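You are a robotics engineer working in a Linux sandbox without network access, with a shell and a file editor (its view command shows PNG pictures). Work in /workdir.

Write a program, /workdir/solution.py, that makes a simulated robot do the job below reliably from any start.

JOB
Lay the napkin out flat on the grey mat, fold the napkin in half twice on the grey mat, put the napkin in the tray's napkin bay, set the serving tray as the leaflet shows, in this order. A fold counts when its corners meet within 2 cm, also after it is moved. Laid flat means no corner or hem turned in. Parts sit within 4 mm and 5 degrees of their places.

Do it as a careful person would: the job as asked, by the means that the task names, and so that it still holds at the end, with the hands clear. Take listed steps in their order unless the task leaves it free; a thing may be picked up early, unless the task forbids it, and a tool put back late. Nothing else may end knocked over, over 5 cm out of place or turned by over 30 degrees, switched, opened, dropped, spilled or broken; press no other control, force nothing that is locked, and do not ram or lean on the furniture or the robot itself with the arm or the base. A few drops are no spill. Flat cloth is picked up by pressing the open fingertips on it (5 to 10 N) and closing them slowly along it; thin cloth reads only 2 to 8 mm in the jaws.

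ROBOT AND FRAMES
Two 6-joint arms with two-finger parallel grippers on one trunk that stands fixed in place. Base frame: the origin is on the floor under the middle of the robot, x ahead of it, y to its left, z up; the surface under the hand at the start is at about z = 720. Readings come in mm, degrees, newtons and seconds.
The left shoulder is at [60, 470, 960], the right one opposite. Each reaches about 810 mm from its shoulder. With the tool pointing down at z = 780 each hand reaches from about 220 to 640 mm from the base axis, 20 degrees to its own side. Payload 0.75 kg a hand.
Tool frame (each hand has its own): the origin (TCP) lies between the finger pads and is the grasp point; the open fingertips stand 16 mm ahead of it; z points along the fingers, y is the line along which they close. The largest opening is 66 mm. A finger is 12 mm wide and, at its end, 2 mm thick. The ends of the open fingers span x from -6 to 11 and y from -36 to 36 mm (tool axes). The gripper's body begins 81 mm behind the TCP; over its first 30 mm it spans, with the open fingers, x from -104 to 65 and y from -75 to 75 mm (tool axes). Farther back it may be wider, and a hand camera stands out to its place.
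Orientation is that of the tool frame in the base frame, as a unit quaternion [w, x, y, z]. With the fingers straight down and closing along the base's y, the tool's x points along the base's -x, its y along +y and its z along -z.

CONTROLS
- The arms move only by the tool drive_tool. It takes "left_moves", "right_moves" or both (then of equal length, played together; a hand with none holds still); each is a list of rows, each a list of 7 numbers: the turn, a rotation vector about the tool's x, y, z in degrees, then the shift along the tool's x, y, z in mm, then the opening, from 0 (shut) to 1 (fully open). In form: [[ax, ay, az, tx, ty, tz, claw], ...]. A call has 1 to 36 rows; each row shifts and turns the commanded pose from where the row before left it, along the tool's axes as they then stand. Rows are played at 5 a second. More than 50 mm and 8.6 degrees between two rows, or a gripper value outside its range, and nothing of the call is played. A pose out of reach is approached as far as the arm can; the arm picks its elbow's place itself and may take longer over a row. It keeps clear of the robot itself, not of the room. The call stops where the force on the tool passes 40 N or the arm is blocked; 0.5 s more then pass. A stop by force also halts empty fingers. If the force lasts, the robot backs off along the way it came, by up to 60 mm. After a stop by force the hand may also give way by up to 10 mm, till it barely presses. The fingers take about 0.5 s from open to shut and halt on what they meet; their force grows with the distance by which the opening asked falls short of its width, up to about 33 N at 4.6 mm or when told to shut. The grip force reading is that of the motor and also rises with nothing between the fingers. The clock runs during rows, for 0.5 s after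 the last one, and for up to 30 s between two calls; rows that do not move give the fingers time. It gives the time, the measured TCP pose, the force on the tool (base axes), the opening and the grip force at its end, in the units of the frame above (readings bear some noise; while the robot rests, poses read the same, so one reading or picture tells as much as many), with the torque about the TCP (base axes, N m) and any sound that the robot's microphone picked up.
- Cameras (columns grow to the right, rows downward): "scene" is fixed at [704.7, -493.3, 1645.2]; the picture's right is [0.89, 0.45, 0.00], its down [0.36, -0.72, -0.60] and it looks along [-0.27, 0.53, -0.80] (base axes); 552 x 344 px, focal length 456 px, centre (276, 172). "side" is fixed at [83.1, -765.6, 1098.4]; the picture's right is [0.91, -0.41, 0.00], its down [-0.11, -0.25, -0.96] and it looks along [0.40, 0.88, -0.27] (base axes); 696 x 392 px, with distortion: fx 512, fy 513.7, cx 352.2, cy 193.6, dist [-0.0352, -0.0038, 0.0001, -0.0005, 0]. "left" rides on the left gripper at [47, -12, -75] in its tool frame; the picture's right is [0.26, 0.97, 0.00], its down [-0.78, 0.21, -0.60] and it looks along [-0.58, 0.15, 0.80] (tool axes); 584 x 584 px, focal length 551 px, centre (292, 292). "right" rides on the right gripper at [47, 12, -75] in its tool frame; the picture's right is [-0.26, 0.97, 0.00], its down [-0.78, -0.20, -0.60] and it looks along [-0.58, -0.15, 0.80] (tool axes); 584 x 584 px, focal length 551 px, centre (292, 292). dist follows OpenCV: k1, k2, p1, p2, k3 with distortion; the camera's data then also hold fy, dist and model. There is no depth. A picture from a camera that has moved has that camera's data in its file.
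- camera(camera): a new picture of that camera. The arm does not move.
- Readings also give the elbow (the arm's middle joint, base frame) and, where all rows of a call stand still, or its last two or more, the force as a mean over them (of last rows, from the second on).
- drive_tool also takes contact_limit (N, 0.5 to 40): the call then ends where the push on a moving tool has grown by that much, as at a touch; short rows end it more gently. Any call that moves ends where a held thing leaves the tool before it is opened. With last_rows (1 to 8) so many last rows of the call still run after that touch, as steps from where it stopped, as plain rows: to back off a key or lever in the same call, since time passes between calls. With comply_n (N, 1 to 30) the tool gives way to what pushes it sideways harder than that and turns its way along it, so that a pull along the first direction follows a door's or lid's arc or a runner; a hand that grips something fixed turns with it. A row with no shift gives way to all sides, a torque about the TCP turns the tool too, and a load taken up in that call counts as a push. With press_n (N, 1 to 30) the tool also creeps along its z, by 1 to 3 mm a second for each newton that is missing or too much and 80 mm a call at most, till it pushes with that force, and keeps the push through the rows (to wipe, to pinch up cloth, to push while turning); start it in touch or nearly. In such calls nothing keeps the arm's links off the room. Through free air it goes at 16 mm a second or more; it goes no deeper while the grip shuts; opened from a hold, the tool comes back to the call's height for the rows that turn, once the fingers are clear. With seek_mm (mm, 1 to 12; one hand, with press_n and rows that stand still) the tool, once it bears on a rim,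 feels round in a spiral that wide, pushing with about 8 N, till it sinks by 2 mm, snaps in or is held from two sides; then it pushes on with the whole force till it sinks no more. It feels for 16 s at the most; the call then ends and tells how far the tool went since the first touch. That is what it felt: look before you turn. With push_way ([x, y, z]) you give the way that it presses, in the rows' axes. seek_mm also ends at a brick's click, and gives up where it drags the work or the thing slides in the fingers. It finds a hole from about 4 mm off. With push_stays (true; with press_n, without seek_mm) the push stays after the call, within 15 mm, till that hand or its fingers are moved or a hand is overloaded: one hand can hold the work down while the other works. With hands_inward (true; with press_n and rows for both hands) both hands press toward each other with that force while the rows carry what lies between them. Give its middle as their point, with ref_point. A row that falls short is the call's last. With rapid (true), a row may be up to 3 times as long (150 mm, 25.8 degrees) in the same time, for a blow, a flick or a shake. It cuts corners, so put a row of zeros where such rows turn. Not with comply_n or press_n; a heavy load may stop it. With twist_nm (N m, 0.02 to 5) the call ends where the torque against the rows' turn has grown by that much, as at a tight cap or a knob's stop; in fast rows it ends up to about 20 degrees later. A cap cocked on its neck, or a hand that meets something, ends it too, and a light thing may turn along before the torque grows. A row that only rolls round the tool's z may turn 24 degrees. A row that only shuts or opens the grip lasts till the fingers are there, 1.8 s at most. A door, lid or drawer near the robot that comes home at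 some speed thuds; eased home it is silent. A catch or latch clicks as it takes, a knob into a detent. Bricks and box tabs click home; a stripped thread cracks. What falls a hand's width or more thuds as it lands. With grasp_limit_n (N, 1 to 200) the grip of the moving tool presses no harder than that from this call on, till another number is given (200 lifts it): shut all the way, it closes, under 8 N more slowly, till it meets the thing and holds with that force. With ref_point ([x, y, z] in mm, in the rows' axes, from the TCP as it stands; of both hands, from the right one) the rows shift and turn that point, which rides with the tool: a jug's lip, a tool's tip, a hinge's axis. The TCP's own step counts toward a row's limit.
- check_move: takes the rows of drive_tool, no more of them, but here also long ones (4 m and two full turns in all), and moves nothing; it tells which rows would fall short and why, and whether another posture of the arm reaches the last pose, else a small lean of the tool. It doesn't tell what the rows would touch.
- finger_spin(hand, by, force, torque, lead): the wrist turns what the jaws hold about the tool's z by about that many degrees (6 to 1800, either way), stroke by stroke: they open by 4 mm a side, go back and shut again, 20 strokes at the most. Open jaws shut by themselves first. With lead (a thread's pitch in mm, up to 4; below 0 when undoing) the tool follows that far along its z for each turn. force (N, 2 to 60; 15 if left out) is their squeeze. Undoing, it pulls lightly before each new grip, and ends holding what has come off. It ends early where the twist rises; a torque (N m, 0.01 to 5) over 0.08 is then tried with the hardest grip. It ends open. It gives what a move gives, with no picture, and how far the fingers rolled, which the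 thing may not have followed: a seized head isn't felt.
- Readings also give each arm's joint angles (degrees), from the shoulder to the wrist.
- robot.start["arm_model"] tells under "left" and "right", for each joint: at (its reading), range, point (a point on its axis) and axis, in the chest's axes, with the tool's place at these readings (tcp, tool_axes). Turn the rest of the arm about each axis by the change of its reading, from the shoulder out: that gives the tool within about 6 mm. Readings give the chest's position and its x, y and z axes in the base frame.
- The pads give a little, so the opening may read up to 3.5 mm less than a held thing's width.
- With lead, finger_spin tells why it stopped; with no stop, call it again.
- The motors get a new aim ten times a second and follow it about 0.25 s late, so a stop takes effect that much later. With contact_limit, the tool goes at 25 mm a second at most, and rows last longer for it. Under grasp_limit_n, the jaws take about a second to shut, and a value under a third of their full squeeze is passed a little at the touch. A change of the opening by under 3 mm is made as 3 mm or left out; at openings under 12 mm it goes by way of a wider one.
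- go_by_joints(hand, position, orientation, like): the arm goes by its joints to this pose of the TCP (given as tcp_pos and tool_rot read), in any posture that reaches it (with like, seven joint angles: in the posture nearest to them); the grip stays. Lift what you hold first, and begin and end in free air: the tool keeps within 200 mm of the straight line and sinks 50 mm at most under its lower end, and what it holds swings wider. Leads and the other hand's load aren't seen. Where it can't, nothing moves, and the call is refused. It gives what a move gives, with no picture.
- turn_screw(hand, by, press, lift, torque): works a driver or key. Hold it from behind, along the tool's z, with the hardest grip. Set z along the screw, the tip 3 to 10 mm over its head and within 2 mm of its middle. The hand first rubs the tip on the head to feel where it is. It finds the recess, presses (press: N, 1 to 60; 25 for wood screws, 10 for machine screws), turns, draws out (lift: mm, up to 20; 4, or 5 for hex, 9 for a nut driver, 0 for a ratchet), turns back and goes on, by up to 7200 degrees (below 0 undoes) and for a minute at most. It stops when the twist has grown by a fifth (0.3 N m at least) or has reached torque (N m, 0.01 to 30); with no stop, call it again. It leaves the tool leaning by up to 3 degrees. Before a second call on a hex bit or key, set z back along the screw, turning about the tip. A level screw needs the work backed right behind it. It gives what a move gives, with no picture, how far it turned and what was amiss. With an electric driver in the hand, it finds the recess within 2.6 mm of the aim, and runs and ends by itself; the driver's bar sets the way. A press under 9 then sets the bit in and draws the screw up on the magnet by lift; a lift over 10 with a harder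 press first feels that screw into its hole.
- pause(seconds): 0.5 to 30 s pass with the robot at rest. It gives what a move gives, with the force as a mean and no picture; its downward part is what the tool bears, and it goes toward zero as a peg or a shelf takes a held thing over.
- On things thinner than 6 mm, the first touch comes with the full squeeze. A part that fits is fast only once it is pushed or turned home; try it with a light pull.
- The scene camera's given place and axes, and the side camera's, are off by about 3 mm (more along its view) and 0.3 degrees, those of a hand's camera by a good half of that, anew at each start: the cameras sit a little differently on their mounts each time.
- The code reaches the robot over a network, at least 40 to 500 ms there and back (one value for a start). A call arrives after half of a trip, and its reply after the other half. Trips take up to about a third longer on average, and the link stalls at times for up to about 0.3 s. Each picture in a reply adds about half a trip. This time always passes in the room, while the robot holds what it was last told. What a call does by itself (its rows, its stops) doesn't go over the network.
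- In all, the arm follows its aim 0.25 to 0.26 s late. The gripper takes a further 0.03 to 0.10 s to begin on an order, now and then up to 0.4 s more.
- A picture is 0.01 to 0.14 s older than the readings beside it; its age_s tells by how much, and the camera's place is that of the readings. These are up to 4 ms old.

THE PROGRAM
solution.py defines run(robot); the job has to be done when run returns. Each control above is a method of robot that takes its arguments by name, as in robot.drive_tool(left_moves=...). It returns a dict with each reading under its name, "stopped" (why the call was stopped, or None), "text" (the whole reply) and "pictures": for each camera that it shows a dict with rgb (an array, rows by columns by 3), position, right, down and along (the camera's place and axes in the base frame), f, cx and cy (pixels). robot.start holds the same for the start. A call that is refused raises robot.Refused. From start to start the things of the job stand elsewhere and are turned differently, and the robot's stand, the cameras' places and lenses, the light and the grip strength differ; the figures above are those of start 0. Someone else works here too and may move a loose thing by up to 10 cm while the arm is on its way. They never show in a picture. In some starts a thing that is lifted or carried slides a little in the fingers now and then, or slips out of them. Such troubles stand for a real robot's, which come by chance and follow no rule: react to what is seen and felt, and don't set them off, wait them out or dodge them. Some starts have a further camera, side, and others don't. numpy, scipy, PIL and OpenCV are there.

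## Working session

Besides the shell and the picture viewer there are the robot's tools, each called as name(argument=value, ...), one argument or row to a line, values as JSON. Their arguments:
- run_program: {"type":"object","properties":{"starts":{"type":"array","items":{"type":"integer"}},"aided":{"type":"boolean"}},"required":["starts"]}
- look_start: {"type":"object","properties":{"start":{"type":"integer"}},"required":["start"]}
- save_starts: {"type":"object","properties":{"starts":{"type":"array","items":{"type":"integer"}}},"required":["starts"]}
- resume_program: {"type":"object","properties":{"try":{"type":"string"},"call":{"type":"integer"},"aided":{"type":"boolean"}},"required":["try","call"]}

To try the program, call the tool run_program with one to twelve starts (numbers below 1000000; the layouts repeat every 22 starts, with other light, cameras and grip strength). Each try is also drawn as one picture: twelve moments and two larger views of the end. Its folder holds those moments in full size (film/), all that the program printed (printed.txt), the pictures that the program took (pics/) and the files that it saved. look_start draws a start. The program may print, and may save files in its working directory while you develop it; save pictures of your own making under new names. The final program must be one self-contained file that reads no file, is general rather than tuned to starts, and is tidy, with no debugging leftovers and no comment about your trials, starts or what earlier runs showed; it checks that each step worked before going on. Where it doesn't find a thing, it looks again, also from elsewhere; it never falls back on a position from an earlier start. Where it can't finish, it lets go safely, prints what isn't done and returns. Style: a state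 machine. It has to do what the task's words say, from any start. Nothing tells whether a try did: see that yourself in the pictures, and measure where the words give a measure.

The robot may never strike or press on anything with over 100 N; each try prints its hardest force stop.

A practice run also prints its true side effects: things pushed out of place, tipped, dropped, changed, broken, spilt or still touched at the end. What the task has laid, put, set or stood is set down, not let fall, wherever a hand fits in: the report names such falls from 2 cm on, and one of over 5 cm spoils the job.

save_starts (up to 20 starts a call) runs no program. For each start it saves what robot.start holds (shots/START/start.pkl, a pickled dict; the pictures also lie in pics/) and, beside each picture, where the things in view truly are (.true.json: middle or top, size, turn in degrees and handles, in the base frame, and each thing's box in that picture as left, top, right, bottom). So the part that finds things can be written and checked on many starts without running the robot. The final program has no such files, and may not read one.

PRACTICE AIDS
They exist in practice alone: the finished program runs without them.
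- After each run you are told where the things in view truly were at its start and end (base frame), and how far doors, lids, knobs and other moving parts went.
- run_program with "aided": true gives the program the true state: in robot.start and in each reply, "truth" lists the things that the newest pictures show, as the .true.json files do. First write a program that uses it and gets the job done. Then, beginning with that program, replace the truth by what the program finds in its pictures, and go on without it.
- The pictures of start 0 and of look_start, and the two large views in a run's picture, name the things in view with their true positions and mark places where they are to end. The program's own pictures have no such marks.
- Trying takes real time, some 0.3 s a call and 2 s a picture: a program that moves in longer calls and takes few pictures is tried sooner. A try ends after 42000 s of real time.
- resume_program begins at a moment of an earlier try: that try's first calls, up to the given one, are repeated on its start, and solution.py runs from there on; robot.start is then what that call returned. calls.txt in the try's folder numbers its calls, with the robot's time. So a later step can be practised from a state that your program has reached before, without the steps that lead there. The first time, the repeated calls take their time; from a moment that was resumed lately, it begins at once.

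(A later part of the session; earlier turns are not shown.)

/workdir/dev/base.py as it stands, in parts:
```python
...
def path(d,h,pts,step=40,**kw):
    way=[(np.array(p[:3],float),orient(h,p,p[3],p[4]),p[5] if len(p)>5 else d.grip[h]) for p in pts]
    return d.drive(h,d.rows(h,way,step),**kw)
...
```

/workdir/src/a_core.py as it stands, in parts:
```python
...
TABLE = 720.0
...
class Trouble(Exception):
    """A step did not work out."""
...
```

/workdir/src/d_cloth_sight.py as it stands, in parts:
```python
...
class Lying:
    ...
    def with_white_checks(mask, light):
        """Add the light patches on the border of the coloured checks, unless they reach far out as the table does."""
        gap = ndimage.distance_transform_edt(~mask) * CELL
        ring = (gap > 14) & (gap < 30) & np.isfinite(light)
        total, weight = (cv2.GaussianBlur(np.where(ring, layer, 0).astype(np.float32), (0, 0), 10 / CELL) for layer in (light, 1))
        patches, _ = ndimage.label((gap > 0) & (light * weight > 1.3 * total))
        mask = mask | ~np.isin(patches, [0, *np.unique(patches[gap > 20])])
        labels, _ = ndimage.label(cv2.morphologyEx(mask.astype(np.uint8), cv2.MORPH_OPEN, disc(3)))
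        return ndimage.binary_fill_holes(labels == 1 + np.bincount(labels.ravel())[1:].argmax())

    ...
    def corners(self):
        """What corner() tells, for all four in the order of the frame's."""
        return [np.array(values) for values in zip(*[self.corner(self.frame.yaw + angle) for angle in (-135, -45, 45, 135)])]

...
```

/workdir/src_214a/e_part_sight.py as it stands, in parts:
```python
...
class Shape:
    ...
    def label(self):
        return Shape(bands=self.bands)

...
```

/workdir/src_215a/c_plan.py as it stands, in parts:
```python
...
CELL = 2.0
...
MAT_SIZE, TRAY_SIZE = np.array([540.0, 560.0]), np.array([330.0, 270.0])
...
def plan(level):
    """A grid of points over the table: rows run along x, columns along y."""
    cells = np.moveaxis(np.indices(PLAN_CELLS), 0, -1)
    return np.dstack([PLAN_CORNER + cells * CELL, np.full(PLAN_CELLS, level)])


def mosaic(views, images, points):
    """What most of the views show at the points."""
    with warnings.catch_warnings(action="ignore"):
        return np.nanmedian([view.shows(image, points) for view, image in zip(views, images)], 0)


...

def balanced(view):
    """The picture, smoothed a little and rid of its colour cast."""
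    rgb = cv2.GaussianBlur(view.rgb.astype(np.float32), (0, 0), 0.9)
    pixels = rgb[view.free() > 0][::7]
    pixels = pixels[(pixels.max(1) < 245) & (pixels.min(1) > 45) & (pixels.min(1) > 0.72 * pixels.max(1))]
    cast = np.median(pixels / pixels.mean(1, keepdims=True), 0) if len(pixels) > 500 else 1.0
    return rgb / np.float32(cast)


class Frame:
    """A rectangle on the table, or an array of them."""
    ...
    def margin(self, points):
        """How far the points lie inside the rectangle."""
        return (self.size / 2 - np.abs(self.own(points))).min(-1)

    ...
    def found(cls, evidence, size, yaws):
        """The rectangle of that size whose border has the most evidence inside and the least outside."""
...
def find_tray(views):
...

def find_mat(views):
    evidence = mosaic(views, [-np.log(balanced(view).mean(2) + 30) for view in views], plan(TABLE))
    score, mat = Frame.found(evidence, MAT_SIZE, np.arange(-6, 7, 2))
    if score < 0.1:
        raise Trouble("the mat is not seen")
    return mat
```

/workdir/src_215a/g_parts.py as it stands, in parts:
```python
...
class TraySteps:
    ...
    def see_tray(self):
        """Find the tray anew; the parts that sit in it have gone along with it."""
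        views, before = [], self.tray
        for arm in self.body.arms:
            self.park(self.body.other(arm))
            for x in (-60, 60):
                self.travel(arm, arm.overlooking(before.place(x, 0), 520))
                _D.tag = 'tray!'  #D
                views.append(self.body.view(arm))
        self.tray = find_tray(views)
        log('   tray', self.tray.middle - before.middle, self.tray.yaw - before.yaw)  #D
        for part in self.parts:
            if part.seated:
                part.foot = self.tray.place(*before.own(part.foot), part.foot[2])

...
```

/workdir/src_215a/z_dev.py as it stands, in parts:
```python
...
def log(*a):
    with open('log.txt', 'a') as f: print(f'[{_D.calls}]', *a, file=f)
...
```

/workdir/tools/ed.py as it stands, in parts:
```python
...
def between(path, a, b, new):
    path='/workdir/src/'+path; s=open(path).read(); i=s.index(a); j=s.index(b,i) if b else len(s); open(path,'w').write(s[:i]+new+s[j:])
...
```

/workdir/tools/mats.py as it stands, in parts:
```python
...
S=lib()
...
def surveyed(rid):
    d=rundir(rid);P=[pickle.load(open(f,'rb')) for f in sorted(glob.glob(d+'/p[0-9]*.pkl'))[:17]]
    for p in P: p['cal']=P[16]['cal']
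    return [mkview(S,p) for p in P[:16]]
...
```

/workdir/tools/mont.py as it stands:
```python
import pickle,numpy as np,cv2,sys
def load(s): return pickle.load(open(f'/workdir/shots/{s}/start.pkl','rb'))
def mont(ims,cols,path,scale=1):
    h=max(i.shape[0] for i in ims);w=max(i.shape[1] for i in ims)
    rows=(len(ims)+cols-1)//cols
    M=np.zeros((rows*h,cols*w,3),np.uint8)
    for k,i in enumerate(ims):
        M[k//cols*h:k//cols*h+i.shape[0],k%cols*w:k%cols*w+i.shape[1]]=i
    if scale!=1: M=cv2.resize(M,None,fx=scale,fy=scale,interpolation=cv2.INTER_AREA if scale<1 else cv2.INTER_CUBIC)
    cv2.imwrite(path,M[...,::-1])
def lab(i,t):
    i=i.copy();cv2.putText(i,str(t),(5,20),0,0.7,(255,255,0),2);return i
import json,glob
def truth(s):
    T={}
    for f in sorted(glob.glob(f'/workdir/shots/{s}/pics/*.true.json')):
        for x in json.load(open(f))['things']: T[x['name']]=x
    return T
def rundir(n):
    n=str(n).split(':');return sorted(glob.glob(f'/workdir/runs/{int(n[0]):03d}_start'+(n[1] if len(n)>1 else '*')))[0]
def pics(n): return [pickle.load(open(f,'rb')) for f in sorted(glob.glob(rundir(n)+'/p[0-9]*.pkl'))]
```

```bash
cd /workdir && cat src/h_job.py src/z_dev.py dev/main.py mk.sh; cat tools/mats.py tools/vstrip.py tools/vsq.py
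```

```text
# ------------------------------------------------------------------ the job

# For each pair of survey pictures and each hand: place, lean and yaw.
SURVEY = [(((300, 330, 1080), -10, -30), ((230, -280, 1050), -5, 10)),
          (((250, 170, 1060), 0, 10), ((330, -330, 1020), -15, 60)),
          (((430, 330, 980), -15, -95), ((260, -170, 940), 5, -20)),
          (((330, 110, 940), 15, -40), ((470, -330, 960), 0, 110)),
          (((300, 420, 1150), -15, -5), ((300, -40, 1030), 5, 20)),
          (((480, 380, 1200), -25, 100), ((380, -60, 930), 25, 70)),
          (((400, 30, 960), 20, 0), ((300, -400, 1000), 0, 30)),
          (((480, 120, 1000), 10, -130), ((380, -330, 900), 15, 40))]

# Where the job goes on after a trouble in each state.
FALLBACK = dict(survey="survey", find_napkin="find_napkin", lift_napkin="find_napkin", pass_tip="take_hem", take_hem="take_hem",
                lay_double="take_hem", take_neighbour="lift_napkin", lay_flat="take_hem", spread="lift_napkin",
                hand_over_hem="spread", pinch_hem="spread", fold_first="spread", settle_strip="lift_napkin", take_end="settle_strip",
                fold_second="settle_strip", check_square="lift_napkin", open_flap="check_square", stow="check_square", check_bay="lift_napkin",
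                find_parts="find_parts", choose_way="find_parts", aim_at_seat="find_parts", take_part="find_parts",
                carry_part="put_back", seat_part="put_back", stand_part="put_back", put_back="find_parts",
                check_part="find_parts", press_cap="find_parts", check_tray="find_parts")
# How often these states are tried before the napkin is taken up anew.
TRIES = dict(pass_tip=8, take_hem=12, spread=3, settle_strip=4, check_square=7)


class Job(NapkinSteps, TraySteps):
    """The state machine."""

    def __init__(self, body):
        self.body, self.left, self.right = body, body.left, body.right
        self.tray = self.mat = self.napkin_place = None
        self.napkin_yaw = 0.0
        self.troubles, self.fallback, self.visits = 0, "survey", Counter()
        self.missed, self.wanted = np.zeros(3), None
        self.parts = all_parts()

    @property
    def bay(self):
        return Frame(self.tray.place(-40, 0), self.tray.yaw, (232, 250))

    def survey(self):
        """Look at the table from many sides, calibrate the arms by it and find the tray and the mat."""
        body, views = self.body, []
        for left, right in SURVEY:
            body.go_both([self.left.aim(*left, JAW)], [self.right.aim(*right, JAW)], speed=240)
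            views += [body.view(arm) for arm in body.arms]
        miss, rays = calibrate(body.arms, views)
        if miss > 0.6 or min(rays) < 100:
            raise Trouble("the hands' pictures do not fit together")
        self.tray, self.mat = find_tray(views), find_mat(views)
        self.napkin_place = Lying(views, TABLE + 25).frame.middle
        body.move({arm: [arm.aim((490, 190 * arm.side, 960), 20)] for arm in body.arms})
        for arm in body.arms:
            body.feel_friction(arm)
        return "lift_napkin"

    def free_hands(self, keeper=None):
        """Set down what the hands hold, but for the keeper, and raise them."""
        body = self.body
        for arm in body.arms:
            if arm is keeper:
                continue
            if arm.holds and not keeper:
                out = at(arm.place - arm.shoulder, 0)
                spot = arm.shoulder + unit(out) * min(norm(out), 710)
                if arm.place[2] > TABLE + 250:
                    spot = arm.within_reach(420, 700 if arm is self.right else 400)
                body.go(arm, (at(spot, min(arm.place[2], TABLE + 60)), None, None), speed=130)
            body.grip(arm, JAW, 2)
            body.go(arm, arm.aim(at(arm.place + [0, 60 * arm.side, 0], max(arm.place[2], TABLE + 200)), 40))

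    def recover(self):
        """Make ready for the state that follows a trouble."""
        holder = next((arm for arm in self.body.arms if arm.holds), None)
        if self.fallback == "put_back" and self.part.is_in(self.move[0]):
            return self.fallback
        if self.fallback in ("find_parts", "put_back"):
            for arm in self.body.arms:
                if arm.opening == 0:
                    self.body.grip(arm, min(arm.width + 14, JAW), 2)
            return "find_parts"
        if self.fallback == "take_hem" and holder:
            self.free_hands(holder)
            self.body.go(holder, holder.aim(at(holder.place, max(holder.place[2], TABLE + 300)), 70))
            return self.fallback
        self.free_hands()
        return "lift_napkin" if self.fallback == "take_hem" else self.fallback

    def run(self, state="survey"):
        while state and self.troubles <= O('troubles', 40):
            _D.state = state; _D.tag = ''; save_state(self, state); log(f'== {state} t={_D.now} real={time.time() - _D.t0:.0f}')  #D
            if state == O('until', None) and _D.calls > _D.begun: return  #D
            self.visits[state] += 1
            if self.visits[state] > TRIES.get(state, np.inf):
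                log('!!', state, 'too often')  #D
                self.troubles, self.fallback, state = self.troubles + 1, "lift_napkin", "recover"
            try:
                state = getattr(self, state)()
            except (Trouble, self.body.robot.Refused) as trouble:
                print(f"{state}: {trouble}")
                log('!!', state, trouble)  #D
                self.troubles, self.fallback, state = self.troubles + 1, FALLBACK.get(state, self.fallback), "recover"


# ==== development only ====
import pickle, time, os, io, json, traceback
np.set_printoptions(suppress=True, precision=1, linewidth=220)
class _D: n = 0; truth = {}; t0 = time.time(); now = 0; last = None; tag = ''; calls = 0; variant = 0; opt = {}; state = ''
class _Spy:
    def __init__(s, robot):
        s._r = robot; s.start = robot.start; s.Refused = robot.Refused; _D.last = robot.start; _D.t0 = time.time()
        for t in robot.start.get('truth') or []: _D.truth[t['name']] = t
    def __getattr__(s, name):
        f = getattr(s._r, name)
        def call(**kw):
            if time.time() - _D.t0 > O('real', 2400): raise SystemError('out of real time')
            _D.calls += 1; r = f(**kw)
            for t in r.get('truth') or []: _D.truth[t['name']] = t
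            if 'time' in r: _D.now = r['time']; _D.last = r
            open('text.txt','a').write(f'--- {_D.calls} {name} {[(k,len(v) if isinstance(v,list) else v) for k,v in kw.items()]}\n'+r.get('text','')+'\n')
            for k in r:
                if 'out of reach' in k: log('   SHORT', k[:10], r[k])
            if r.get('stopped'): log('   STOP', name, r['stopped'][:110])
            if name == 'camera':
                p = dict(r['pictures'][kw['camera']])
                p.update(cam=kw['camera'], tag=_D.tag, state=_D.state, truth=r.get('truth'), calls=_D.calls, cal={a.name: (a.offsets, a.mount) for a in _D.body.arms},
                         read={k: v for k, v in _D.last.items() if k not in ('pictures', 'text', 'truth', 'arm_model')})
                pickle.dump(p, open(f'p{_D.n:03d}.pkl', 'wb')); _D.n += 1
            return r
        return call
def log(*a):
    with open('log.txt', 'a') as f: print(f'[{_D.calls}]', *a, file=f)
def dev_body(robot):
    if 'arm_model' not in robot.start: robot.start['arm_model'] = pickle.load(open('/workdir/shots/0/start.pkl', 'rb'))['arm_model']
    _D.body = Body(_Spy(robot)); return _D.body
def show(arm, tag=''):
    p = arm.place; lean, yaw, side = arm.stance(*arm.pose); yaw += arm.azimuth(p)
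    log(tag, arm.name, p, f'lean {lean:.1f} side {side:.1f} yaw {yaw:.1f} w {arm.width}', 'F', arm.force)
def pic(b, cam, tag=''):
    _D.tag = tag; v = b.view(cam); _D.tag = ''; return v
def corners(): return np.array(_D.truth['napkin']['own_corners'], float)
def gaps():
    c = corners(); return [int(norm(c[i] - c[j])) for i, j in ((0, 1), (1, 2), (2, 3), (3, 0), (0, 2), (1, 3))]
def nap(tag='', look=True):
    if not _D.truth: return
    if look and O('side', 0): pic(_D.body, 'side', tag + '_s')
    if look: pic(_D.body, 'scene', tag)
    t = _D.truth.get('napkin')
    if t: log(tag, 'NAP', corners().astype(int).tolist(), 'open', t['lies_open'], 'top', t['top_z'], 'gaps', gaps())
def rel(tag, way):
    if not _D.truth: return
    c = corners(); c = (c - c.mean(0)) @ np.array([np.cross(way, UP), way, UP]).T
    log('   rel', tag, '(crease,way,up)', np.round(c).astype(int).tolist())
def off(part, foot):
    t = _D.truth.get(part.name)
    return '' if t is None or foot is None else foot - np.array(t['centre']) + part.height / 2 * UP
def seat_error(part):
    t, tray = _D.truth.get(part.name), _D.truth.get('serving tray')
    if t is None: return ''
    if part.is_cap: base = np.array(_D.truth[part.seat.name]['centre']) + part.seat.height / 2 * UP
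    else: base = Frame(tray['centre'], tray['yaw'] + 90, (1, 1)).place(WELLS_X, part.seat, TRAY_TOP)
    return 'TRUE', np.array(t['centre']) - part.height / 2 * UP - base, 'tilt', t['tilt'], tray['centre'][:2]
def start_no(): return int(os.getcwd().split('start')[-1].split('_')[0])
class _P(pickle.Pickler):
    def persistent_id(s, o):
        if isinstance(o, Arm): return ('arm', o.name)
        if isinstance(o, Body): return ('body',)
        if globals().get(type(o).__name__) is type(o) and type(o).__module__ == Arm.__module__: return ('obj', type(o).__name__, o.__dict__)
class _U(pickle.Unpickler):
    def persistent_load(s, k):
        if k[0] == 'arm': return getattr(_D.body, k[1])
        if k[0] == 'body': return _D.body
        o = object.__new__(globals()[k[1]]); o.__dict__.update(k[2]); return o
def save_state(job, name):
    arms = [(a.offsets, a.mount, a.command, a.opening, a.lag, a.slack, a.friction) for a in _D.body.arms]
    _P(open(f's{_D.calls:04d}_{name}.pkl', 'wb')).dump((name, _D.calls, arms, {k: v for k, v in job.__dict__.items()}, _D.truth))
def fix_shapes(job):
    new = all_parts()
    for a, b in zip(new, job.parts): a.foot, a.seated, a.setter, a.pressed = b.foot, b.seated, getattr(b, 'setter', None), getattr(b, 'pressed', b.seated or a.pressed)
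    if getattr(job, 'part', None): job.part = next(p for p in new if p.name == job.part.name)
    job.parts = new
def load_state(job, path):
    name, _D.calls, arms, d, truth = _U(open(path, 'rb')).load(); job.__dict__.update(d); fix_shapes(job); _D.truth = {**truth, **_D.truth}
    for a, v in zip(_D.body.arms, arms): a.offsets, a.mount, a.command, a.opening, a.lag, a.slack, a.friction = (*v, *[np.zeros(6), np.ones(6)][len(v) - 5:])
    return name
def order():
    """options of this run; resumed runs take theirs in turn from the queue"""
    plan = json.load(open('/workdir/plan.json')); opt = dict(plan.get('all', {}))
    if _D.first['time'] > 1:
        for n, o in enumerate(plan['queue']):
            if o['start'] != start_no(): continue
            try: os.mkdir(f'/workdir/var/{n}'); opt.update(o); break
            except FileExistsError: pass
        else: raise SystemError('no order')
    return opt
def O(key, default): return _D.opt.get(key, default)
def V(key, *values): return _D.opt.get(key, values[(start_no() // 22 + _D.variant) % len(values)])
def hangs(job, tag='hang'):
    if not _D.truth: return
    nap(tag); c = corners(); a = unit(at(job.left.tips - job.right.tips, 0))
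    log('      along/across/down', np.round((c - job.left.tips) @ np.array([a, np.cross(a, UP), -UP]).T).astype(int).tolist())
def peek(job, frame):
    c = frame.place(frame.size[0] / 2 - 10, 10 - frame.size[1] / 2); left = job.left
    try:
        job.body.go(left, left.overlooking(c, 190), speed=230); pic(job.body, left, 'close!')
        for a, e in ((0, 35), (20, 35), (40, 35), (20, 45), (50, 45)):
            stop = left.sighting(c + 200 * (heading(frame.yaw + a) * np.cos(np.radians(e)) + UP * np.sin(np.radians(e))), c)
            if stop and stop[0][2] > TABLE + 35: job.body.go(left, (stop[0] + 60 * UP, stop[1], JAW), stop, speed=230); pic(job.body, left, 'low!'); job.body.go(left, (stop[0] + 90 * UP, None, JAW)); break
    except Trouble as t: log('   peek', t)
def order():
    """options of this run; resumed runs take theirs in turn from the queue"""
    plan = json.load(open('/workdir/plan.json')); opt = dict(plan.get('all', {}))
    if _D.first['time'] > 1:
        for n, o in enumerate(plan['queue']):
            if o['start'] != start_no(): continue
            try: os.mkdir(f'/workdir/var/{n}'); opt.update(o); break
            except FileExistsError: pass
        else: raise SystemError('no order')
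    return opt
def O(key, default): return _D.opt.get(key, default)
def run(robot):
    _D.first = dict(robot.start); _D.opt = order(); job = Job(dev_body(robot)); state = 'survey'
    if 'state' in _D.opt: state = load_state(job, _D.opt['state']); state = O('begin', state); job.troubles = 0
    _D.begun = _D.calls; log('options', _D.opt)
    try: job.run(state)
    except Exception: log(traceback.format_exc()); print(traceback.format_exc()[-40:])
    log(f'== end t={_D.now} real={time.time() - _D.t0:.0f}')
cd /workdir; F=""; for n in "$@"; do F="$F dev/$n.py"; done; cat src/[a-y]_*.py src/z_dev.py $F > solution.py; python3 -m py_compile solution.py
import sys;sys.path.insert(0,'/workdir/tools')
from geo import *
import warnings;warnings.simplefilter('ignore')
S=lib()
M=[(468,520),(518,370),(518,370),(568,320),(568,320),(568,520),(518,370),(518,370),(518,570),(568,420),(518,570),(568,420),(568,320),(568,420),(568,420),(568,420),(518,370),(468,420),(468,520),(568,520),(518,370),(568,420)]
def surveyed(rid):
    d=rundir(rid);P=[pickle.load(open(f,'rb')) for f in sorted(glob.glob(d+'/p[0-9]*.pkl'))[:17]]
    for p in P: p['cal']=P[16]['cal']
    return [mkview(S,p) for p in P[:16]]
if __name__=='__main__':
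  for r in sys.argv[1].split():
    for d in sorted(glob.glob(f'/workdir/runs/{r}_start*')):
        s=int(d.split('start')[1]);m=S.find_mat(surveyed(f'{r}:{s}'));print(f"{r}:{s}({s%22})",(m.middle[:2]-M[s%22]).round().astype(int),round(m.yaw),end='; ')
import sys;sys.path.insert(0,'/workdir/tools')
from looks import *
import warnings;warnings.simplefilter('ignore')
S=lib();I=index();K=sorted(I);ims=[]
def layers(n,spot,yaw):
    yaws=yaw+np.arange(-12.,12.1,0.5)
    y=yaws[(np.abs(n.stripes(spot,yaws,44))+np.abs(n.stripes(spot,yaws+90,44))).argmax()]
    way=S.heading(y);o=n.points-spot;runs=o@way;sides=o@np.cross(S.UP,way)
    lanes=[runs[np.abs(sides-s)<1.5] for s in range(-15,16,3)]
    far,near=np.median([l.max() for l in lanes]),np.median([l.min() for l in lanes])
    red=-S.CHECK*np.angle(n.stripes(spot,[y],44)[0])/2/np.pi
    return far-near,far-red,y-yaw
for i,k in enumerate(K):
    e=I[k]
    if e['state']!='settle_strip' or e['c'] is None or str(k[0]) not in sys.argv[1]: continue
    log=open(rundir(f'{k[0]}:{k[1]}')+'/log.txt').read()
    if f"[{e['end']}] == take_end" not in log or '!! take_end' in log.split(f"[{e['end']}] == take_end")[0].split('== fold_first')[-1]: continue
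    V=get(S,e);n=S.Lying(V,723);f=n.align(0);c=e['c'];oc=f.own(c);o=np.argsort(oc[:,1])
    out=f"{k[0]}:{k[1]:3d} size {f.size.round()}"
    for side,pair in ((-1,o[:2]),(1,o[2:])):
        pair=sorted(pair);d=np.r_[oc[pair[0]]-oc[pair[1]],c[pair[0],2]-c[pair[1],2]]
        spot=f.place(f.size[0]/2-62,side*(f.size[1]/2-62),723)
        a=layers(n,spot,f.yaw);b=layers(n,spot,f.yaw+90*side)
        w=lambda x:(x+5)%14.88-5
        out+=f" | {pair[0]}-{pair[1]} {str(d.round().astype(int)):14s} L {a[0]:.0f} ov {w(a[1]):4.0f}{'rl'[int((a[1]+5)//14.88)%2]} skew {a[2]:4.1f} end {w(b[1]):3.0f}{'rl'[int((b[1]+5)//14.88)%2]}"
    print(out)
    X=f.place(np.arange(120,-120,-2.)[:,None],np.arange(210,-210,-2.))
    H=S.relief(V[:2],X);X1=f.place(np.arange(120,-120,-1.25)[:,None],np.arange(210,-210,-1.25),723);im=np.full(X1.shape,np.nan)
    for v in V[::-1]: a=v.shows(v.rgb,X1);im=np.where(np.isfinite(a),a,im)
    ims+=[lab(np.nan_to_num(im).astype(np.uint8),f"{k[0]}:{k[1]}"),cv2.resize(cv2.applyColorMap(((H+2).clip(0,32)*7.9).astype(np.uint8),cv2.COLORMAP_TURBO)[:,:,::-1].copy(),im.shape[1::-1],interpolation=0)]
mont(ims,4,'/workdir/view/m.png')
import sys;sys.path.insert(0,'/workdir/tools')
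from looks import *
import warnings;warnings.simplefilter('ignore')
S=lib();I=index();K=sorted(I);ims=[]
def layers(n,spot,yaw):
    yaws=yaw+np.arange(-12.,12.1,0.5)
    y=yaws[(np.abs(n.stripes(spot,yaws,44))+np.abs(n.stripes(spot,yaws+90,44))).argmax()]
    way=S.heading(y);o=n.points-spot;runs=o@way;sides=o@np.cross(S.UP,way)
    lanes=[runs[np.abs(sides-s)<1.5] for s in range(-15,16,3)]
    far,near=np.median([l.max() for l in lanes]),np.median([l.min() for l in lanes])
    red=-S.CHECK*np.angle(n.stripes(spot,[y],44)[0])/2/np.pi
    return far-near,far-red,y-yaw
for i,k in enumerate(K):
    e=I[k]
    if e['tag']!='stereo' or e['c'] is None or str(k[0]) not in sys.argv[1] or len(e['files'])<3: continue
    log=open(rundir(f'{k[0]}:{k[1]}')+'/log.txt').read()
    if f"[{e['end']}] == open_flap" in log or '!! stow' in log.split(f"[{e['end']}]")[0][-1200:] and e['state']!='check_bay': continue
    lv=726 if e['state']=='check_bay' else 720
    V=get(S,e);n=S.Lying(V,lv+5);f=n.align(90);c=e['c'];oc=f.own(c);oc-=oc.mean(0)
    out=f"{k[0]}:{k[1]:3d} {e['state'][6:9]} gap {np.linalg.norm(c[:,None]-c,axis=-1).max():3.0f} u{oc[:,0].round().astype(int)} v{(-oc[:,1]).round().astype(int)}".ljust(62)+f" size {f.size.round().astype(int)}"
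    w=lambda x:(x+5)%29.76-5
    for du,dv,ys in ((60,60,(0,-90)),(125,60,(-90,)),(60,125,(0,))):
        spot=f.place(f.size[0]/2-du,dv-f.size[1]/2,lv+5)
        for y in ys:
            a=layers(n,spot,f.yaw+y);out+=f" |{'uv'[y<0]} {a[0]:.0f} ov {w(a[1]):2.0f} {a[2]:2.0f}"
    steps=np.arange(0,186,2.);H=S.relief(V,f.place(steps-f.size[0]/2,f.size[1]/2-steps[:,None],lv))
    print(out,'cut',round(n.corner(f.yaw-45)[2]),np.percentile(H[15:-8,25:-8],(50,90,98)).round())
    X1=f.place(np.arange(115,-115,-1.),np.arange(-115,115,1.)[:,None],lv+5);im=np.full(X1.shape,np.nan)
    for v in V[::-1]: a=v.shows(v.rgb,X1);im=np.where(np.isfinite(a),a,im)
    ims+=[lab(np.nan_to_num(im).astype(np.uint8),f"{k[0]}:{k[1]} {np.linalg.norm(c[:,None]-c,axis=-1).max():.0f}")]
mont(ims,7,'/workdir/view/m.png')
```

```bash
cd /workdir && sed -n 305,336p src/f_cloth.py; sed -n 1,328p src/a_core.py
```

```text
            corners, hems, cuts = napkin.corners()
            lacks = NAPKIN - norm(corners - np.roll(corners, 1, 0))
            short, long = sorted(corners[2:] - corners[:2], key=norm)
            log('   sides', NAPKIN - lacks, 'cuts', np.round(cuts), 'diagonals', round(norm(short)), round(norm(long)))  #D
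            open_wide, worst = napkin.share > 0.94 and lacks.max() < 12, cuts.argmax()
            if cuts.max() < 13 and norm(long) - norm(short) > 10 and stretches < 2:
                # Ripples shorten one diagonal; they are drawn out from both of its ends.
                stretches, way = stretches + 1, unit(short) * 50
                self.pull(napkin, way)
                self.pull(napkin, -way, moved=way)
            elif open_wide and cuts.max() < 13:
                self.flat = napkin
                return "hand_over_hem"
            elif open_wide and ears[worst] < 4:
                ears[worst] += 1
                out = -unit(hems[worst].sum(0))
                log('   ear', worst, ears[worst])  #D
                if ears[worst] % 2:
                    self.body.wipe(self.left, corners[worst] - out * (2 * cuts[worst] + 20), out)
                else:
                    self.turn_out(corners[worst], out, cuts[worst])
            elif tugs < 3 and not open_wide:
                tugs, worst = tugs + 1, np.argmax(cuts + np.maximum(lacks, np.roll(lacks, -1)).clip(0))
                self.pull(napkin, unit(napkin.frame.middle - corners[worst]) * 80)
            else:
                break
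        raise Trouble("the napkin does not lie flat")

    def pinch_middle(self, spot, across, R, flat=True):
        """Pinch the napkin close by a spot on its middle line, which has a red stripe on one side and a light one on the other."""
        body, left = self.body, self.left
        if flat:
"""Lay out and fold a napkin, put it in the tray's bay and set the condiment tray.

Lengths are in mm and angles in degrees; places are in the robot's base frame.
"""
import warnings
from collections import Counter

import cv2
import numpy as np
from scipy import ndimage
from scipy.optimize import least_squares
from scipy.spatial.transform import Rotation

TABLE = 720.0
UP = np.array([0.0, 0.0, 1.0])


class Trouble(Exception):
    """A step did not work out."""


# ---------------------------------------------------------------- geometry

def turn(*vector):
    return Rotation.from_rotvec(np.ravel(vector), degrees=True).as_matrix()


def turn_vector(matrix):
    return Rotation.from_matrix(matrix).as_rotvec(degrees=True)


def turn_between(a, b):
    axis = np.cross(a, b)
    return turn(unit(axis) * np.degrees(np.arctan2(norm(axis), np.dot(a, b))))


def norm(v):
    return np.linalg.norm(v, axis=-1)


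def unit(v):
    v = np.asarray(v, float)
    return v / np.maximum(norm(v), 1e-9)[..., None]


def heading(angle):
    angle = np.radians(angle)
    return np.stack([np.cos(angle), np.sin(angle), 0 * angle], -1)


def bearing(v):
    return np.degrees(np.arctan2(v[..., 1], v[..., 0]))


def wrap(angle, period=360.0):
    return (angle + period / 2) % period - period / 2


def at(p, z):
    return np.insert(np.asarray(p, float)[..., :2], 2, z, axis=-1)


def ease(t):
    return t * t * (3 - 2 * t)


# -------------------------------------------------------------------- arms

JAW = 66.0          # widest opening
TIP = 16.0          # the fingertips stand this far ahead of the TCP
ROLL = 168.0        # the wrist rolls this far either way
FINGERS_DOWN = np.diag([-1.0, 1.0, -1.0])
CAMERA_PLACE, CAMERA_SIGHT = np.array([47.0, -12.0, -75.0]), np.array([-0.58, 0.15, 0.80])


def facing(yaw, lean=0.0, side=0.0):
    """Tool axes with the fingers down and closing across yaw, then leaning toward it and to its left."""
    return turn(0, 0, yaw) @ turn(side, -lean, 0) @ FINGERS_DOWN


class Arm:
    """Kinematics of one arm, with the offsets between its motors and its links."""

    LINKS = np.array([[0, 0, 0], [60, 0, 300], [0, 0, 300], [0, 0, 0], [0, 0, 0], [0, 0, 200]], float)
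    MOVING = [0, 1, 3, 4, 5, 6]
    GIVE = np.array([0, 1.75, 2.1, 0, 0, 0]) * 1e-4     # degrees for each N mm
    BENCH = np.array([208.0, 615.0, 836.0])     # a corner of the bench that the arms stand on
    HAND = np.array([[-30, 0, -96, 44], [0, 0, -96, 38], [0, 0, -150, 14],
                     [0, 0, -200, 10], [0, 60, -96, 24], [0, -60, -96, 24]], float)  # balls round the hand: place in tool axes, radius

    def __init__(self, name, start):
        model = start["arm_model"][name]
        self.name, self.side = name, 1 if name == "left" else -1
        self.shoulder = np.array(model["point"][1]) + start["chest position"]
        s = model["axis"][0][2]
        self.axes = np.array([[0, 0, s], [0, 1, 0], [0, 1, 0], [0, 0, s], [0, 1, 0], [0, 0, s]], float)
        self.limits = np.array(model["range"])[self.MOVING]
        self.offsets = np.zeros(6)
        self.mount = np.zeros(6)
        self.lag, self.slack, self.friction = np.zeros(6), np.zeros(6), np.ones(6)
        self.read(start)
        self.command = self.read_pose
        self.opening = min(self.width, JAW)

    def read(self, reply):
        w, x, y, z = reply[self.name + "_tool_rot"]
        self.read_pose = (np.array(reply[self.name + "_tcp_pos"]), Rotation.from_quat([x, y, z, w]).as_matrix())
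        self.joints = np.array(reply[self.name + "_joint angles"])[self.MOVING]
        self.width = reply[self.name + "_grip_width"]
        self.force = np.array(reply.get(self.name + "_mean force", reply[self.name + "_force"]))

    def chain(self, q):
        """The tool's pose, and each joint's axis and place."""
        p, R, axes, places = self.shoulder, np.eye(3), [], []
        for axis, link, angle in zip(self.axes, self.LINKS, q):
            axes.append(R @ axis)
            places.append(p)
            R = R @ turn(axis * angle)
            p = p + R @ link
        return p, R, np.array(axes), np.array(places)

    def solve(self, p, R, near=np.zeros(6)):
        """Joint angles for a pose, elbow up and forearm rolled as in near; None if it is too far or too near."""
        wrist = p - R @ self.LINKS[5] - self.shoulder
        upper, fore, far = norm(self.LINKS[1]), norm(self.LINKS[2]), norm(wrist)
        if not 60 < far < upper + fore - 2:
            return None
        crank = np.degrees(np.arctan2(self.LINKS[1, 0], self.LINKS[1, 2]))
        lean = np.degrees(np.arctan2(norm(wrist[:2]), wrist[2])
                          - np.arccos((upper ** 2 + far ** 2 - fore ** 2) / (2 * upper * far)))
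        bend = np.degrees(np.arccos((far ** 2 - upper ** 2 - fore ** 2) / (2 * upper * fore)))
        rest = (turn(0, 0, bearing(wrist)) @ turn(0, lean + bend, 0)).T @ R
        s = self.axes[0, 2]
        roll = s * near[3] + wrap(bearing(rest[:, 2]) - s * near[3], 180)
        rest = turn(0, 0, -roll) @ rest
        pitch = np.degrees(np.arctan2(rest[0, 2], rest[2, 2]))
        spin = bearing((turn(0, -pitch, 0) @ rest)[:, 0])
        return np.array([s * bearing(wrist), lean - crank, bend + crank, s * roll, pitch, s * spin])

    def posture(self, p, R):
        """The joint angles for a pose close to the present one."""
        q = self.solve(p, R, self.joints)
        if q is None:
            raise Trouble(f"the {self.name} hand cannot reach {np.round(p)}")
        return q

    def reaches(self, p, R, spare=1.0):
        q, margin = self.solve(p, R), spare * np.array([2, 2, 2, 5, 5, 5])
        if q is None or not 23 + margin[2] < q[2] < 155 - margin[2]:
            return False
        hand = p + self.HAND[:, :3] @ R.T
        if np.any(norm(np.maximum(np.abs(hand) - self.BENCH, 0)) < self.HAND[:, 3] + 4 * spare) or p[0] < 190 and p[2] < 880:
            return False
        q = q - self.offsets
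        return bool(np.all(q > self.limits[:, 0] + margin) and np.all(q < self.limits[:, 1] - margin))

    def line(self, first, p, R):
        """Joint angles that take the TCP straight from a posture to a pose, without swinging the wrist over."""
        last = self.solve(p, R)
        if last is None:
            raise Trouble(f"the {self.name} hand cannot reach {np.round(p)}")
        ends = np.array([[*place, *self.stance(place, axes)] for place, axes in (self.chain(first)[:2], (p, R))])
        keys = np.linspace(*ends, 13)
        try:
            q = [first]
            for key in keys[1:-1]:
                q.append(self.solve(key[:3], self.nearest_attitude(key[:3], *key[3:], spare=0.0), q[-1]))
            q = np.array(q + [self.solve(p, R, q[-1])])
            steps = np.abs(np.diff(q[:, 3:], axis=0))
            if (steps.max() < 40 and np.abs(q[:, 3]).max() < 140 and np.abs(q[:, 5]).max() < 174
                    and steps[np.abs(q[1:, 4]) < 8, 0].sum() < 6):
                return q
        except Trouble:
            pass
        if abs(last[4]) < 3:
            last[3], last[5] = first[3], np.clip(last[3] + last[5] - first[3], -ROLL, ROLL)
        q = np.linspace(first, last, 13)
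        share = np.concatenate([[0], np.cumsum(np.clip(np.abs(q[1:, 4] + q[:-1, 4]) / 2 - 6, 0.01, 15))])
        rolled = first[3] + (last[3] - first[3]) * share / share[-1]
        q[:, 3], q[:, 5] = rolled, np.clip(q[:, 5] + q[:, 3] - rolled, -174, 174)
        for joints, key in zip(q[1:-1], keys[1:-1]):
            for _ in range(4):
                here, _, axes, places = self.chain(joints)
                step = np.linalg.lstsq(np.cross(axes[:3], here - places[:3]).T, key[:3] - here, rcond=0.05)[0]
                joints[:3] = np.clip(joints[:3] + np.clip(np.degrees(step), -15, 15), [-170, -100, 25], [170, 68, 153])
        return q

    def yielding(self, q, newtons):
        """How far beyond a posture the soft joints must be sent to press down that hard in it."""
        p, _, axes, places = self.chain(q)
        return (np.cross(p - places, -UP) * axes).sum(1) * self.GIVE * newtons

    def play(self, q):
        """How far friction holds each joint behind its aim; the shoulder's grows with its load."""
        out = norm((self.chain(q)[3][5] - self.shoulder)[:2])
        return self.friction * [0.1, 0.07 + 0.0017 * out, 0.26, 0.1, 0.15, 0.1]

    def strength(self, p, R):
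        """How hard the hand can press down in a pose before a joint is sent to its limit."""
        q = self.solve(p, R)
        return next((newtons for newtons in range(32, 0, -4) if self.reaches(*self.chain(q + self.yielding(q, newtons))[:2], 0.3)), 0)

    def row(self, p, R, opening):
        """The row that moves the command on to a pose; slack keeps which way each joint was last pulled."""
        (last_p, last_R), self.command, self.opening = self.command, (p, R), opening
        before, after = self.solve(last_p, last_R, self.joints), self.solve(p, R, self.joints)
        if before is not None and after is not None:
            self.slack = np.clip(self.slack + wrap(after - before) / self.play(after), -1, 1)
        return [float(v) for v in (*turn_vector(last_R.T @ R), *(last_R.T @ (p - last_p)), np.clip(opening / JAW, 0, 1))]

    def gauge(self):
        """Note how far the joints lag behind their aims; the hand must be free."""
        self.lag = self.posture(*self.command) - self.posture(*self.read_pose)

    def error(self, q, offsets=None):
        """The shift and turn that take a read pose to the true one."""
        p, R = self.chain(q)[:2]
        true_p, true_R = self.chain(q + (self.offsets if offsets is None else offsets))[:2]
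        change = true_R @ R.T
        return true_p - change @ p, change

    @property
    def pose(self):
        shift, change = self.error(self.joints)
        return shift + change @ self.read_pose[0], change @ self.read_pose[1]

    @property
    def place(self):
        return self.pose[0]

    @property
    def tips(self):
        p, R = self.pose
        return p + R[:, 2] * TIP

    @property
    def holds(self):
        return self.opening == 0 and self.width > 0.25

    def azimuth(self, p):
        return bearing(np.asarray(p[:2]) - self.shoulder[:2])

    def attitude(self, p, lean=0.0, roll=0.0, side=0.0):
        """Fingers down, rolled about themselves, then leaning away from the shoulder and to its left."""
        return facing(self.azimuth(p), lean, side) @ turn(0, 0, -roll)

    def stance(self, p, R):
        """The lean, roll and side that attitude() takes for this pose."""
        local = turn(0, 0, -self.azimuth(p)) @ R
        swing = turn_between(-UP, local[:, 2])
        side, back, _ = turn_vector(swing)
        return -back, bearing((swing.T @ local @ FINGERS_DOWN)[:, 0]), side

    def nearest_attitude(self, p, lean, roll, side=0.0, spare=1.0):
        """The attitude, with its lean changed as little as the arm's reach demands."""
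        for change in sorted(range(-70, 71), key=abs):
            R = self.attitude(p, lean + change, roll, side)
            if self.reaches(p, R, spare):
                return R
        raise Trouble(f"the {self.name} hand cannot reach {np.round(p)}")

    def aim(self, p, lean=0.0, yaw=None, opening=None):
        """A stop for Body.go(); with the fingers down the camera looks toward yaw and they close across it."""
        return self.rolled(p, lean, 0.0 if yaw is None else np.clip(wrap(yaw - self.azimuth(p)), -ROLL, ROLL), opening)

    def rolled(self, p, lean, roll, opening=None):
        p = np.asarray(p, float)
        return p, self.nearest_attitude(p, lean, roll), opening

    def handy(self, p, yaw, most=90.0):
        """Of yaw and its opposite, the one that rolls the wrist less, and by no more than most."""
        return self.azimuth(p) + np.clip(wrap(yaw - self.azimuth(p), 180), -most, most)

    def poised(self, spot, R, opening=None):
        """A stop with the fingertips on a spot, leaning away from R as little as the reach demands."""
        out = np.cross(heading(self.azimuth(spot)), UP)
        for lean in sorted(range(-30, 61, 2), key=abs):
            axes = turn(out * lean) @ R
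            if self.reaches(spot - axes[:, 2] * TIP, axes, 1.5):
                return spot - axes[:, 2] * TIP, axes, opening
        raise Trouble(f"the {self.name} hand cannot reach {np.round(spot)}")

    def standing(self, spot, yaw, lean=0.0):
        """Tool axes with both fingertips on a spot, closing across yaw and leaning as near to lean as may be."""
        for change in sorted(range(-44, 45, 2), key=abs):
            R = facing(yaw, lean + change)
            if all(self.reaches(spot - R[:, 2] * TIP + rise * UP, R, spare) for rise, spare in ((-24, 0), (0, 1.5), (50, 1.5))):
                return R
        raise Trouble(f"the {self.name} hand cannot stand at {np.round(spot)}")

    def pointing(self, p, yaw, lean, opening=None):
        """A stop with the fingers as near to that yaw and lean as the reach allows."""
        ways = [(way, change) for way in np.linspace(yaw, self.azimuth(p), 6) for change in range(-30, 22, 3)]
        for way, change in sorted(ways, key=lambda option: abs(option[0] - yaw) + abs(option[1])):
            if self.reaches(p, facing(way, lean + change)):
                return p, facing(way, lean + change), opening
        raise Trouble(f"the {self.name} hand cannot reach {np.round(p)}")

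    def within_reach(self, x, radius):
        """The spot on the table at that x and that far from the shoulder, toward the other arm."""
        across = np.sqrt(radius ** 2 - (x - self.shoulder[0]) ** 2)
        return np.array([x, self.shoulder[1] - self.side * across, TABLE])

    def overlooking(self, spot, height):
        """A stop from which the camera looks down at a spot, as steeply as the arm allows."""
        out = heading(self.azimuth(spot))
        ways = [(slant, share) for slant in range(0, 66, 3) for share in (1.0, 0.88, 0.76)]
        for slant, share in sorted(ways, key=lambda way: way[0] - 200 * way[1]):
            stop = self.sighting(spot + height * share * (turn(np.cross(out, UP) * slant) @ UP), spot, bearing(out))
            if stop:
                return stop
        raise Trouble(f"the {self.name} camera cannot look at {np.round(spot)}")

    def sighting(self, eye, target, yaw=None):
        """A stop that puts the hand's camera at eye, looking at target; None if it is out of reach."""
        mirror = np.array([1, self.side, 1])
        way = unit(np.asarray(target, float) - eye)
        yaw = bearing(way) if yaw is None else yaw
        tilt = np.degrees(np.arctan2(way @ heading(yaw), -way[2]))
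        R = facing(yaw, tilt - 36)
        R = turn_between(R @ (CAMERA_SIGHT * mirror), way) @ R
        p = eye - R @ (CAMERA_PLACE * mirror)
        return (p, R, JAW) if self.reaches(p, R) else None


# ---------------------------------------------------------------- pictures

FINGER_SHAPES = ([[0, 118], [135, 105], [132, 195], [0, 435]],
```

```bash
cd /workdir && cp -r src src_216 && cat > tools/mat2.py <<'E'
import sys;sys.path.insert(0,'/workdir/tools')
from mats import *
ims=[]
for r in sys.argv[1].split():
    V=surveyed(r);im=S.mosaic(V,[S.balanced(v) for v in V],S.plan(720.));m=S.find_mat(V);im=np.nan_to_num(im).clip(0,255).astype(np.uint8).copy()
    cv2.polylines(im,[((m.corners[:,:2]-S.PLAN_CORNER)/2)[:,::-1].astype(np.int32)],True,(0,255,0),1)
    ims.append(lab(im[::-1,::-1].copy(),r))
mont(ims,2,'/workdir/view/m.png')
E
python3 tools/mat2.py "216:129 214:75 216:121 216:98"
```

```text
(no output)
```

View /workdir/view/m.png

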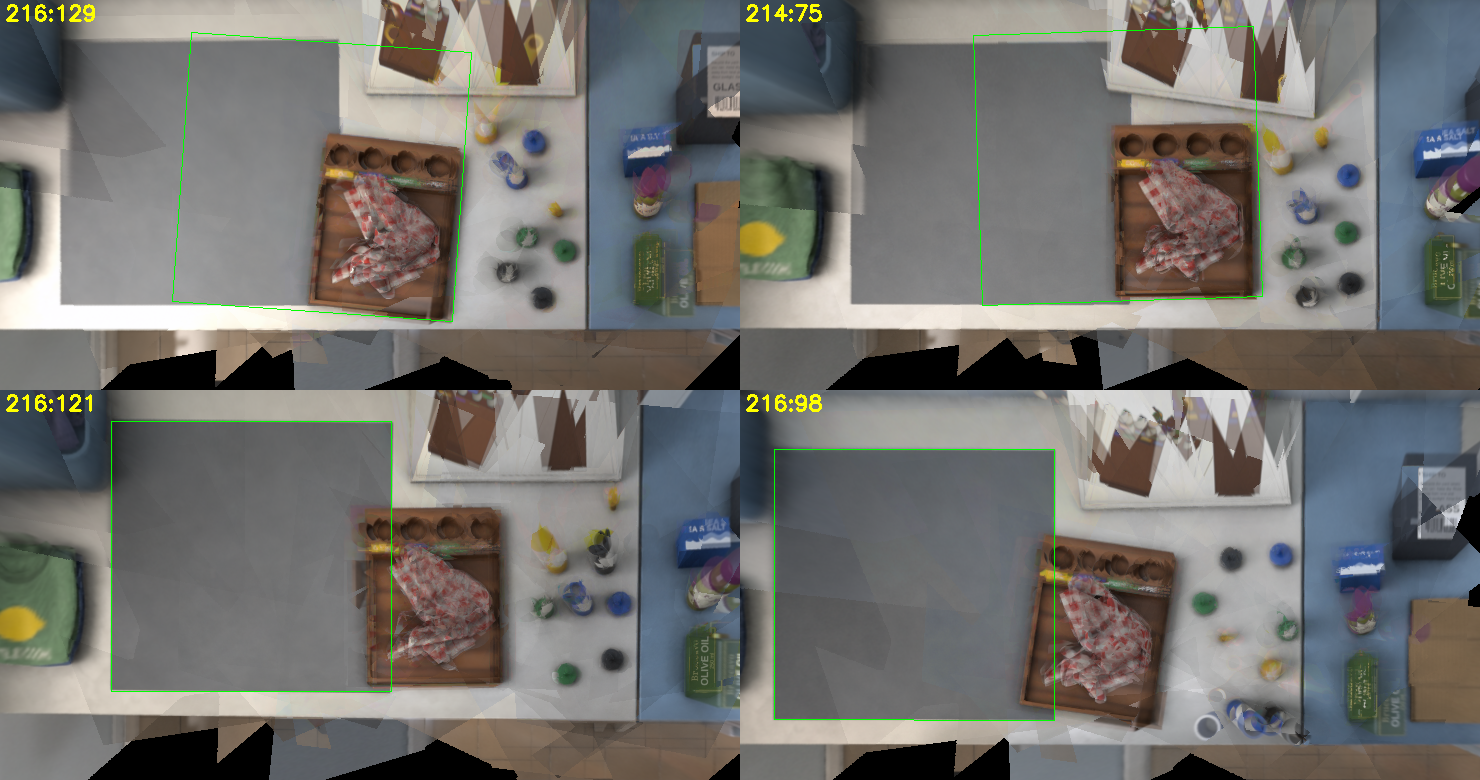

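```bash
cd /workdir && python3 - <<'E'
import sys;sys.path.insert(0,'/workdir/tools'); from ed import *
between(C,"def find_mat(views):",None,'''def find_mat(views, tray):
    dark = mosaic(views, [-np.log(balanced(view).mean(2) + 30) for view in views], plan(TABLE))
    dark[tray.margin(plan(TABLE)) > -25] = np.nan
    score, mat = Frame.found(np.clip((dark - smoothed(dark, 16)) / 0.1, -1, 1), MAT_SIZE, np.arange(-6, 7, 2))
    log('   mat', mat.middle, round(score, 2))  #D
    if score < 0.35:
        raise Trouble("the mat is not seen")
    return mat
''')
sub(C,'''def balanced(view):''','''def smoothed(layer, reach):
    """The mean of the known cells round each cell of a plan."""
    known = np.isfinite(layer)
    total, weight = (cv2.GaussianBlur(np.where(known, values, 0).astype(np.float32), (0, 0), reach / CELL) for values in (layer, 1))
    return total / np.where(weight > 0, weight, np.nan)


def balanced(view):''')
sub(D,'''        ring = (gap > 14) & (gap < 30) & np.isfinite(light)
        total, weight = (cv2.GaussianBlur(np.where(ring, layer, 0).astype(np.float32), (0, 0), 10 / CELL) for layer in (light, 1))
        patches, _ = ndimage.label((gap > 0) & (light * weight > 1.3 * total))
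''','''        ground = smoothed(np.where((gap > 14) & (gap < 30), light, np.nan), 10)
        patches, _ = ndimage.label((gap > 0) & (light > 1.3 * ground))
''')
sub(H,"        self.tray, self.mat = find_tray(views), find_mat(views)\n","        self.tray = find_tray(views)\n        self.mat = find_mat(views, self.tray)\n")
E
sed -i 's/m=S.find_mat(surveyed(f.{r}:{s}.))/V=surveyed(f"{r}:{s}");S.log=lambda *a:print(a[-1],end=" ");m=S.find_mat(V,S.find_tray(V))/' tools/mats.py; cat tools/geo.py | head -40; time python3 tools/mats.py "216 215 214"
```

```text
import sys;sys.path.insert(0,'/workdir/tools')
import os;os.path.exists("/workdir/view/m.png") and os.remove("/workdir/view/m.png")
from mont import *
from scipy.spatial.transform import Rotation as Rot
from scipy.optimize import least_squares
np.set_printoptions(suppress=True,precision=2,linewidth=200)
def camR(p):
    R=np.array([p['right'],p['down'],p['along']]).T
    u,_,vt=np.linalg.svd(R); return u@vt
def proj(p,X,R=None,C=None):
    R=camR(p) if R is None else R; C=p['position'] if C is None else C
    c=(np.atleast_2d(X)-C)@R
    x=c[:,:2]/c[:,2:]
    if 'dist' in p:
        k=p['dist'];r2=(x**2).sum(1,keepdims=True);x=x*(1+k[0]*r2+k[1]*r2**2)
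    return x*[p['f'],p.get('fy',p['f'])]+[p['cx'],p['cy']]
def circ(c,r,n=40):
    a=np.linspace(0,2*np.pi,n);return np.c_[c[0]+r*np.cos(a),c[1]+r*np.sin(a),np.full(n,c[2])]
def trayT(t):
    a=np.radians(t['yaw']+90);R=np.array([[np.cos(a),-np.sin(a),0],[np.sin(a),np.cos(a),0],[0,0,1]])
    return lambda X:np.atleast_2d(X)@R.T+[t['centre'][0],t['centre'][1],0]
def draw(im,p,X,col=(0,255,255),R=None,C=None,s=1):
    R_=camR(p) if R is None else R; C_=p['position'] if C is None else C
    if (((X-C_)@R_)[:,2]<10).any(): return
    u=proj(p,X,R,C)
    cv2.polylines(im,[np.round((u*s-0.5)*16).astype(np.int32)],False,col,1,cv2.LINE_AA,4)
def overlay(p,T,R=None,C=None):
    im=p['rgb'].copy();f=trayT(T['serving tray'])
    rect=np.array([[-165,-135,740],[165,-135,740],[165,135,740],[-165,135,740],[-165,-135,740.]])
    for i in range(4): draw(im,p,f(np.linspace(rect[i],rect[i+1],2)),R=R,C=C)
    for k,r,z in [('salt pot',22,766),('oregano pot',22,766),('pepper pot',22,766),('oil cruet',11,815),('blue lid',22,728),('green lid',22,728),('black lid',22,728),('yellow stopper',11.5,744)]:
        draw(im,p,circ([*T[k]['centre'][:2],z],r),R=R,C=C)
    return im
def ortho(p,x0,x1,y0,y1,z,res=1.0,f=None,R=None,C=None):
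    xs=np.arange(x1,x0,-res);ys=np.arange(y1,y0,-res)
    X=np.stack([*np.meshgrid(xs,ys,indexing='ij'),np.full((len(xs),len(ys)),float(z))],-1).reshape(-1,3)
    if f: X=f(X)
    u=(proj(p,X,R,C)-0.5).reshape(len(xs),len(ys),2).astype(np.float32)
    return cv2.remap(p['rgb'],u[...,0],u[...,1],cv2.INTER_CUBIC)
def grid(im,x1,y1,res,step=50):
1.25 216:102(14) [ 6 -2] 0; 1.19 216:106(18) [0 6] 0; 1.39 216:121(11) [ 8 -4] 0; 1.2 216:125(15) [0 6] 0; 0.8 216:129(19) [-6 -2] 0; 1.27 216:132(0) [ 4 -6] 0; 1.36 216:144(12) [2 6] 0; 1.33 216:148(16) [-2  0] 0; 1.34 216:162(8) [-2  0] 0; 1.2 216:167(13) [0 2] 0; 1.36 216:171(17) [4 0] 0; 1.44 216:98(10) [2 0] 0; 1.3 215:452(12) [2 8] 0; 1.46 215:453(13) [-2 -2] 0; 1.02 215:458(18) [0 2] 0; 0.95 215:460(20) [4 6] 0; 1.17 214:44(0) [ 2 -8] 0; 1.23 214:45(1) [-4  0] 0; 1.22 214:46(2) [-2  8] 0; 1.51 214:47(3) [-2 -2] 0; 1.25 214:48(4) [6 0] 0; 1.43 214:49(5) [-6 -2] 0; 1.37 214:72(6) [14  0] 0; 1.31 214:73(7) [ 8 -6] 0; 1.22 214:74(8) [-2  0] 0; 0.67 214:75(9) [-16  -4] 0; 1.47 214:76(10) [2 2] 0; 1.28 214:77(11) [ 6 -8] 0; 
real	0m59.734s
user	0m57.190s
sys	0m2.278s
```

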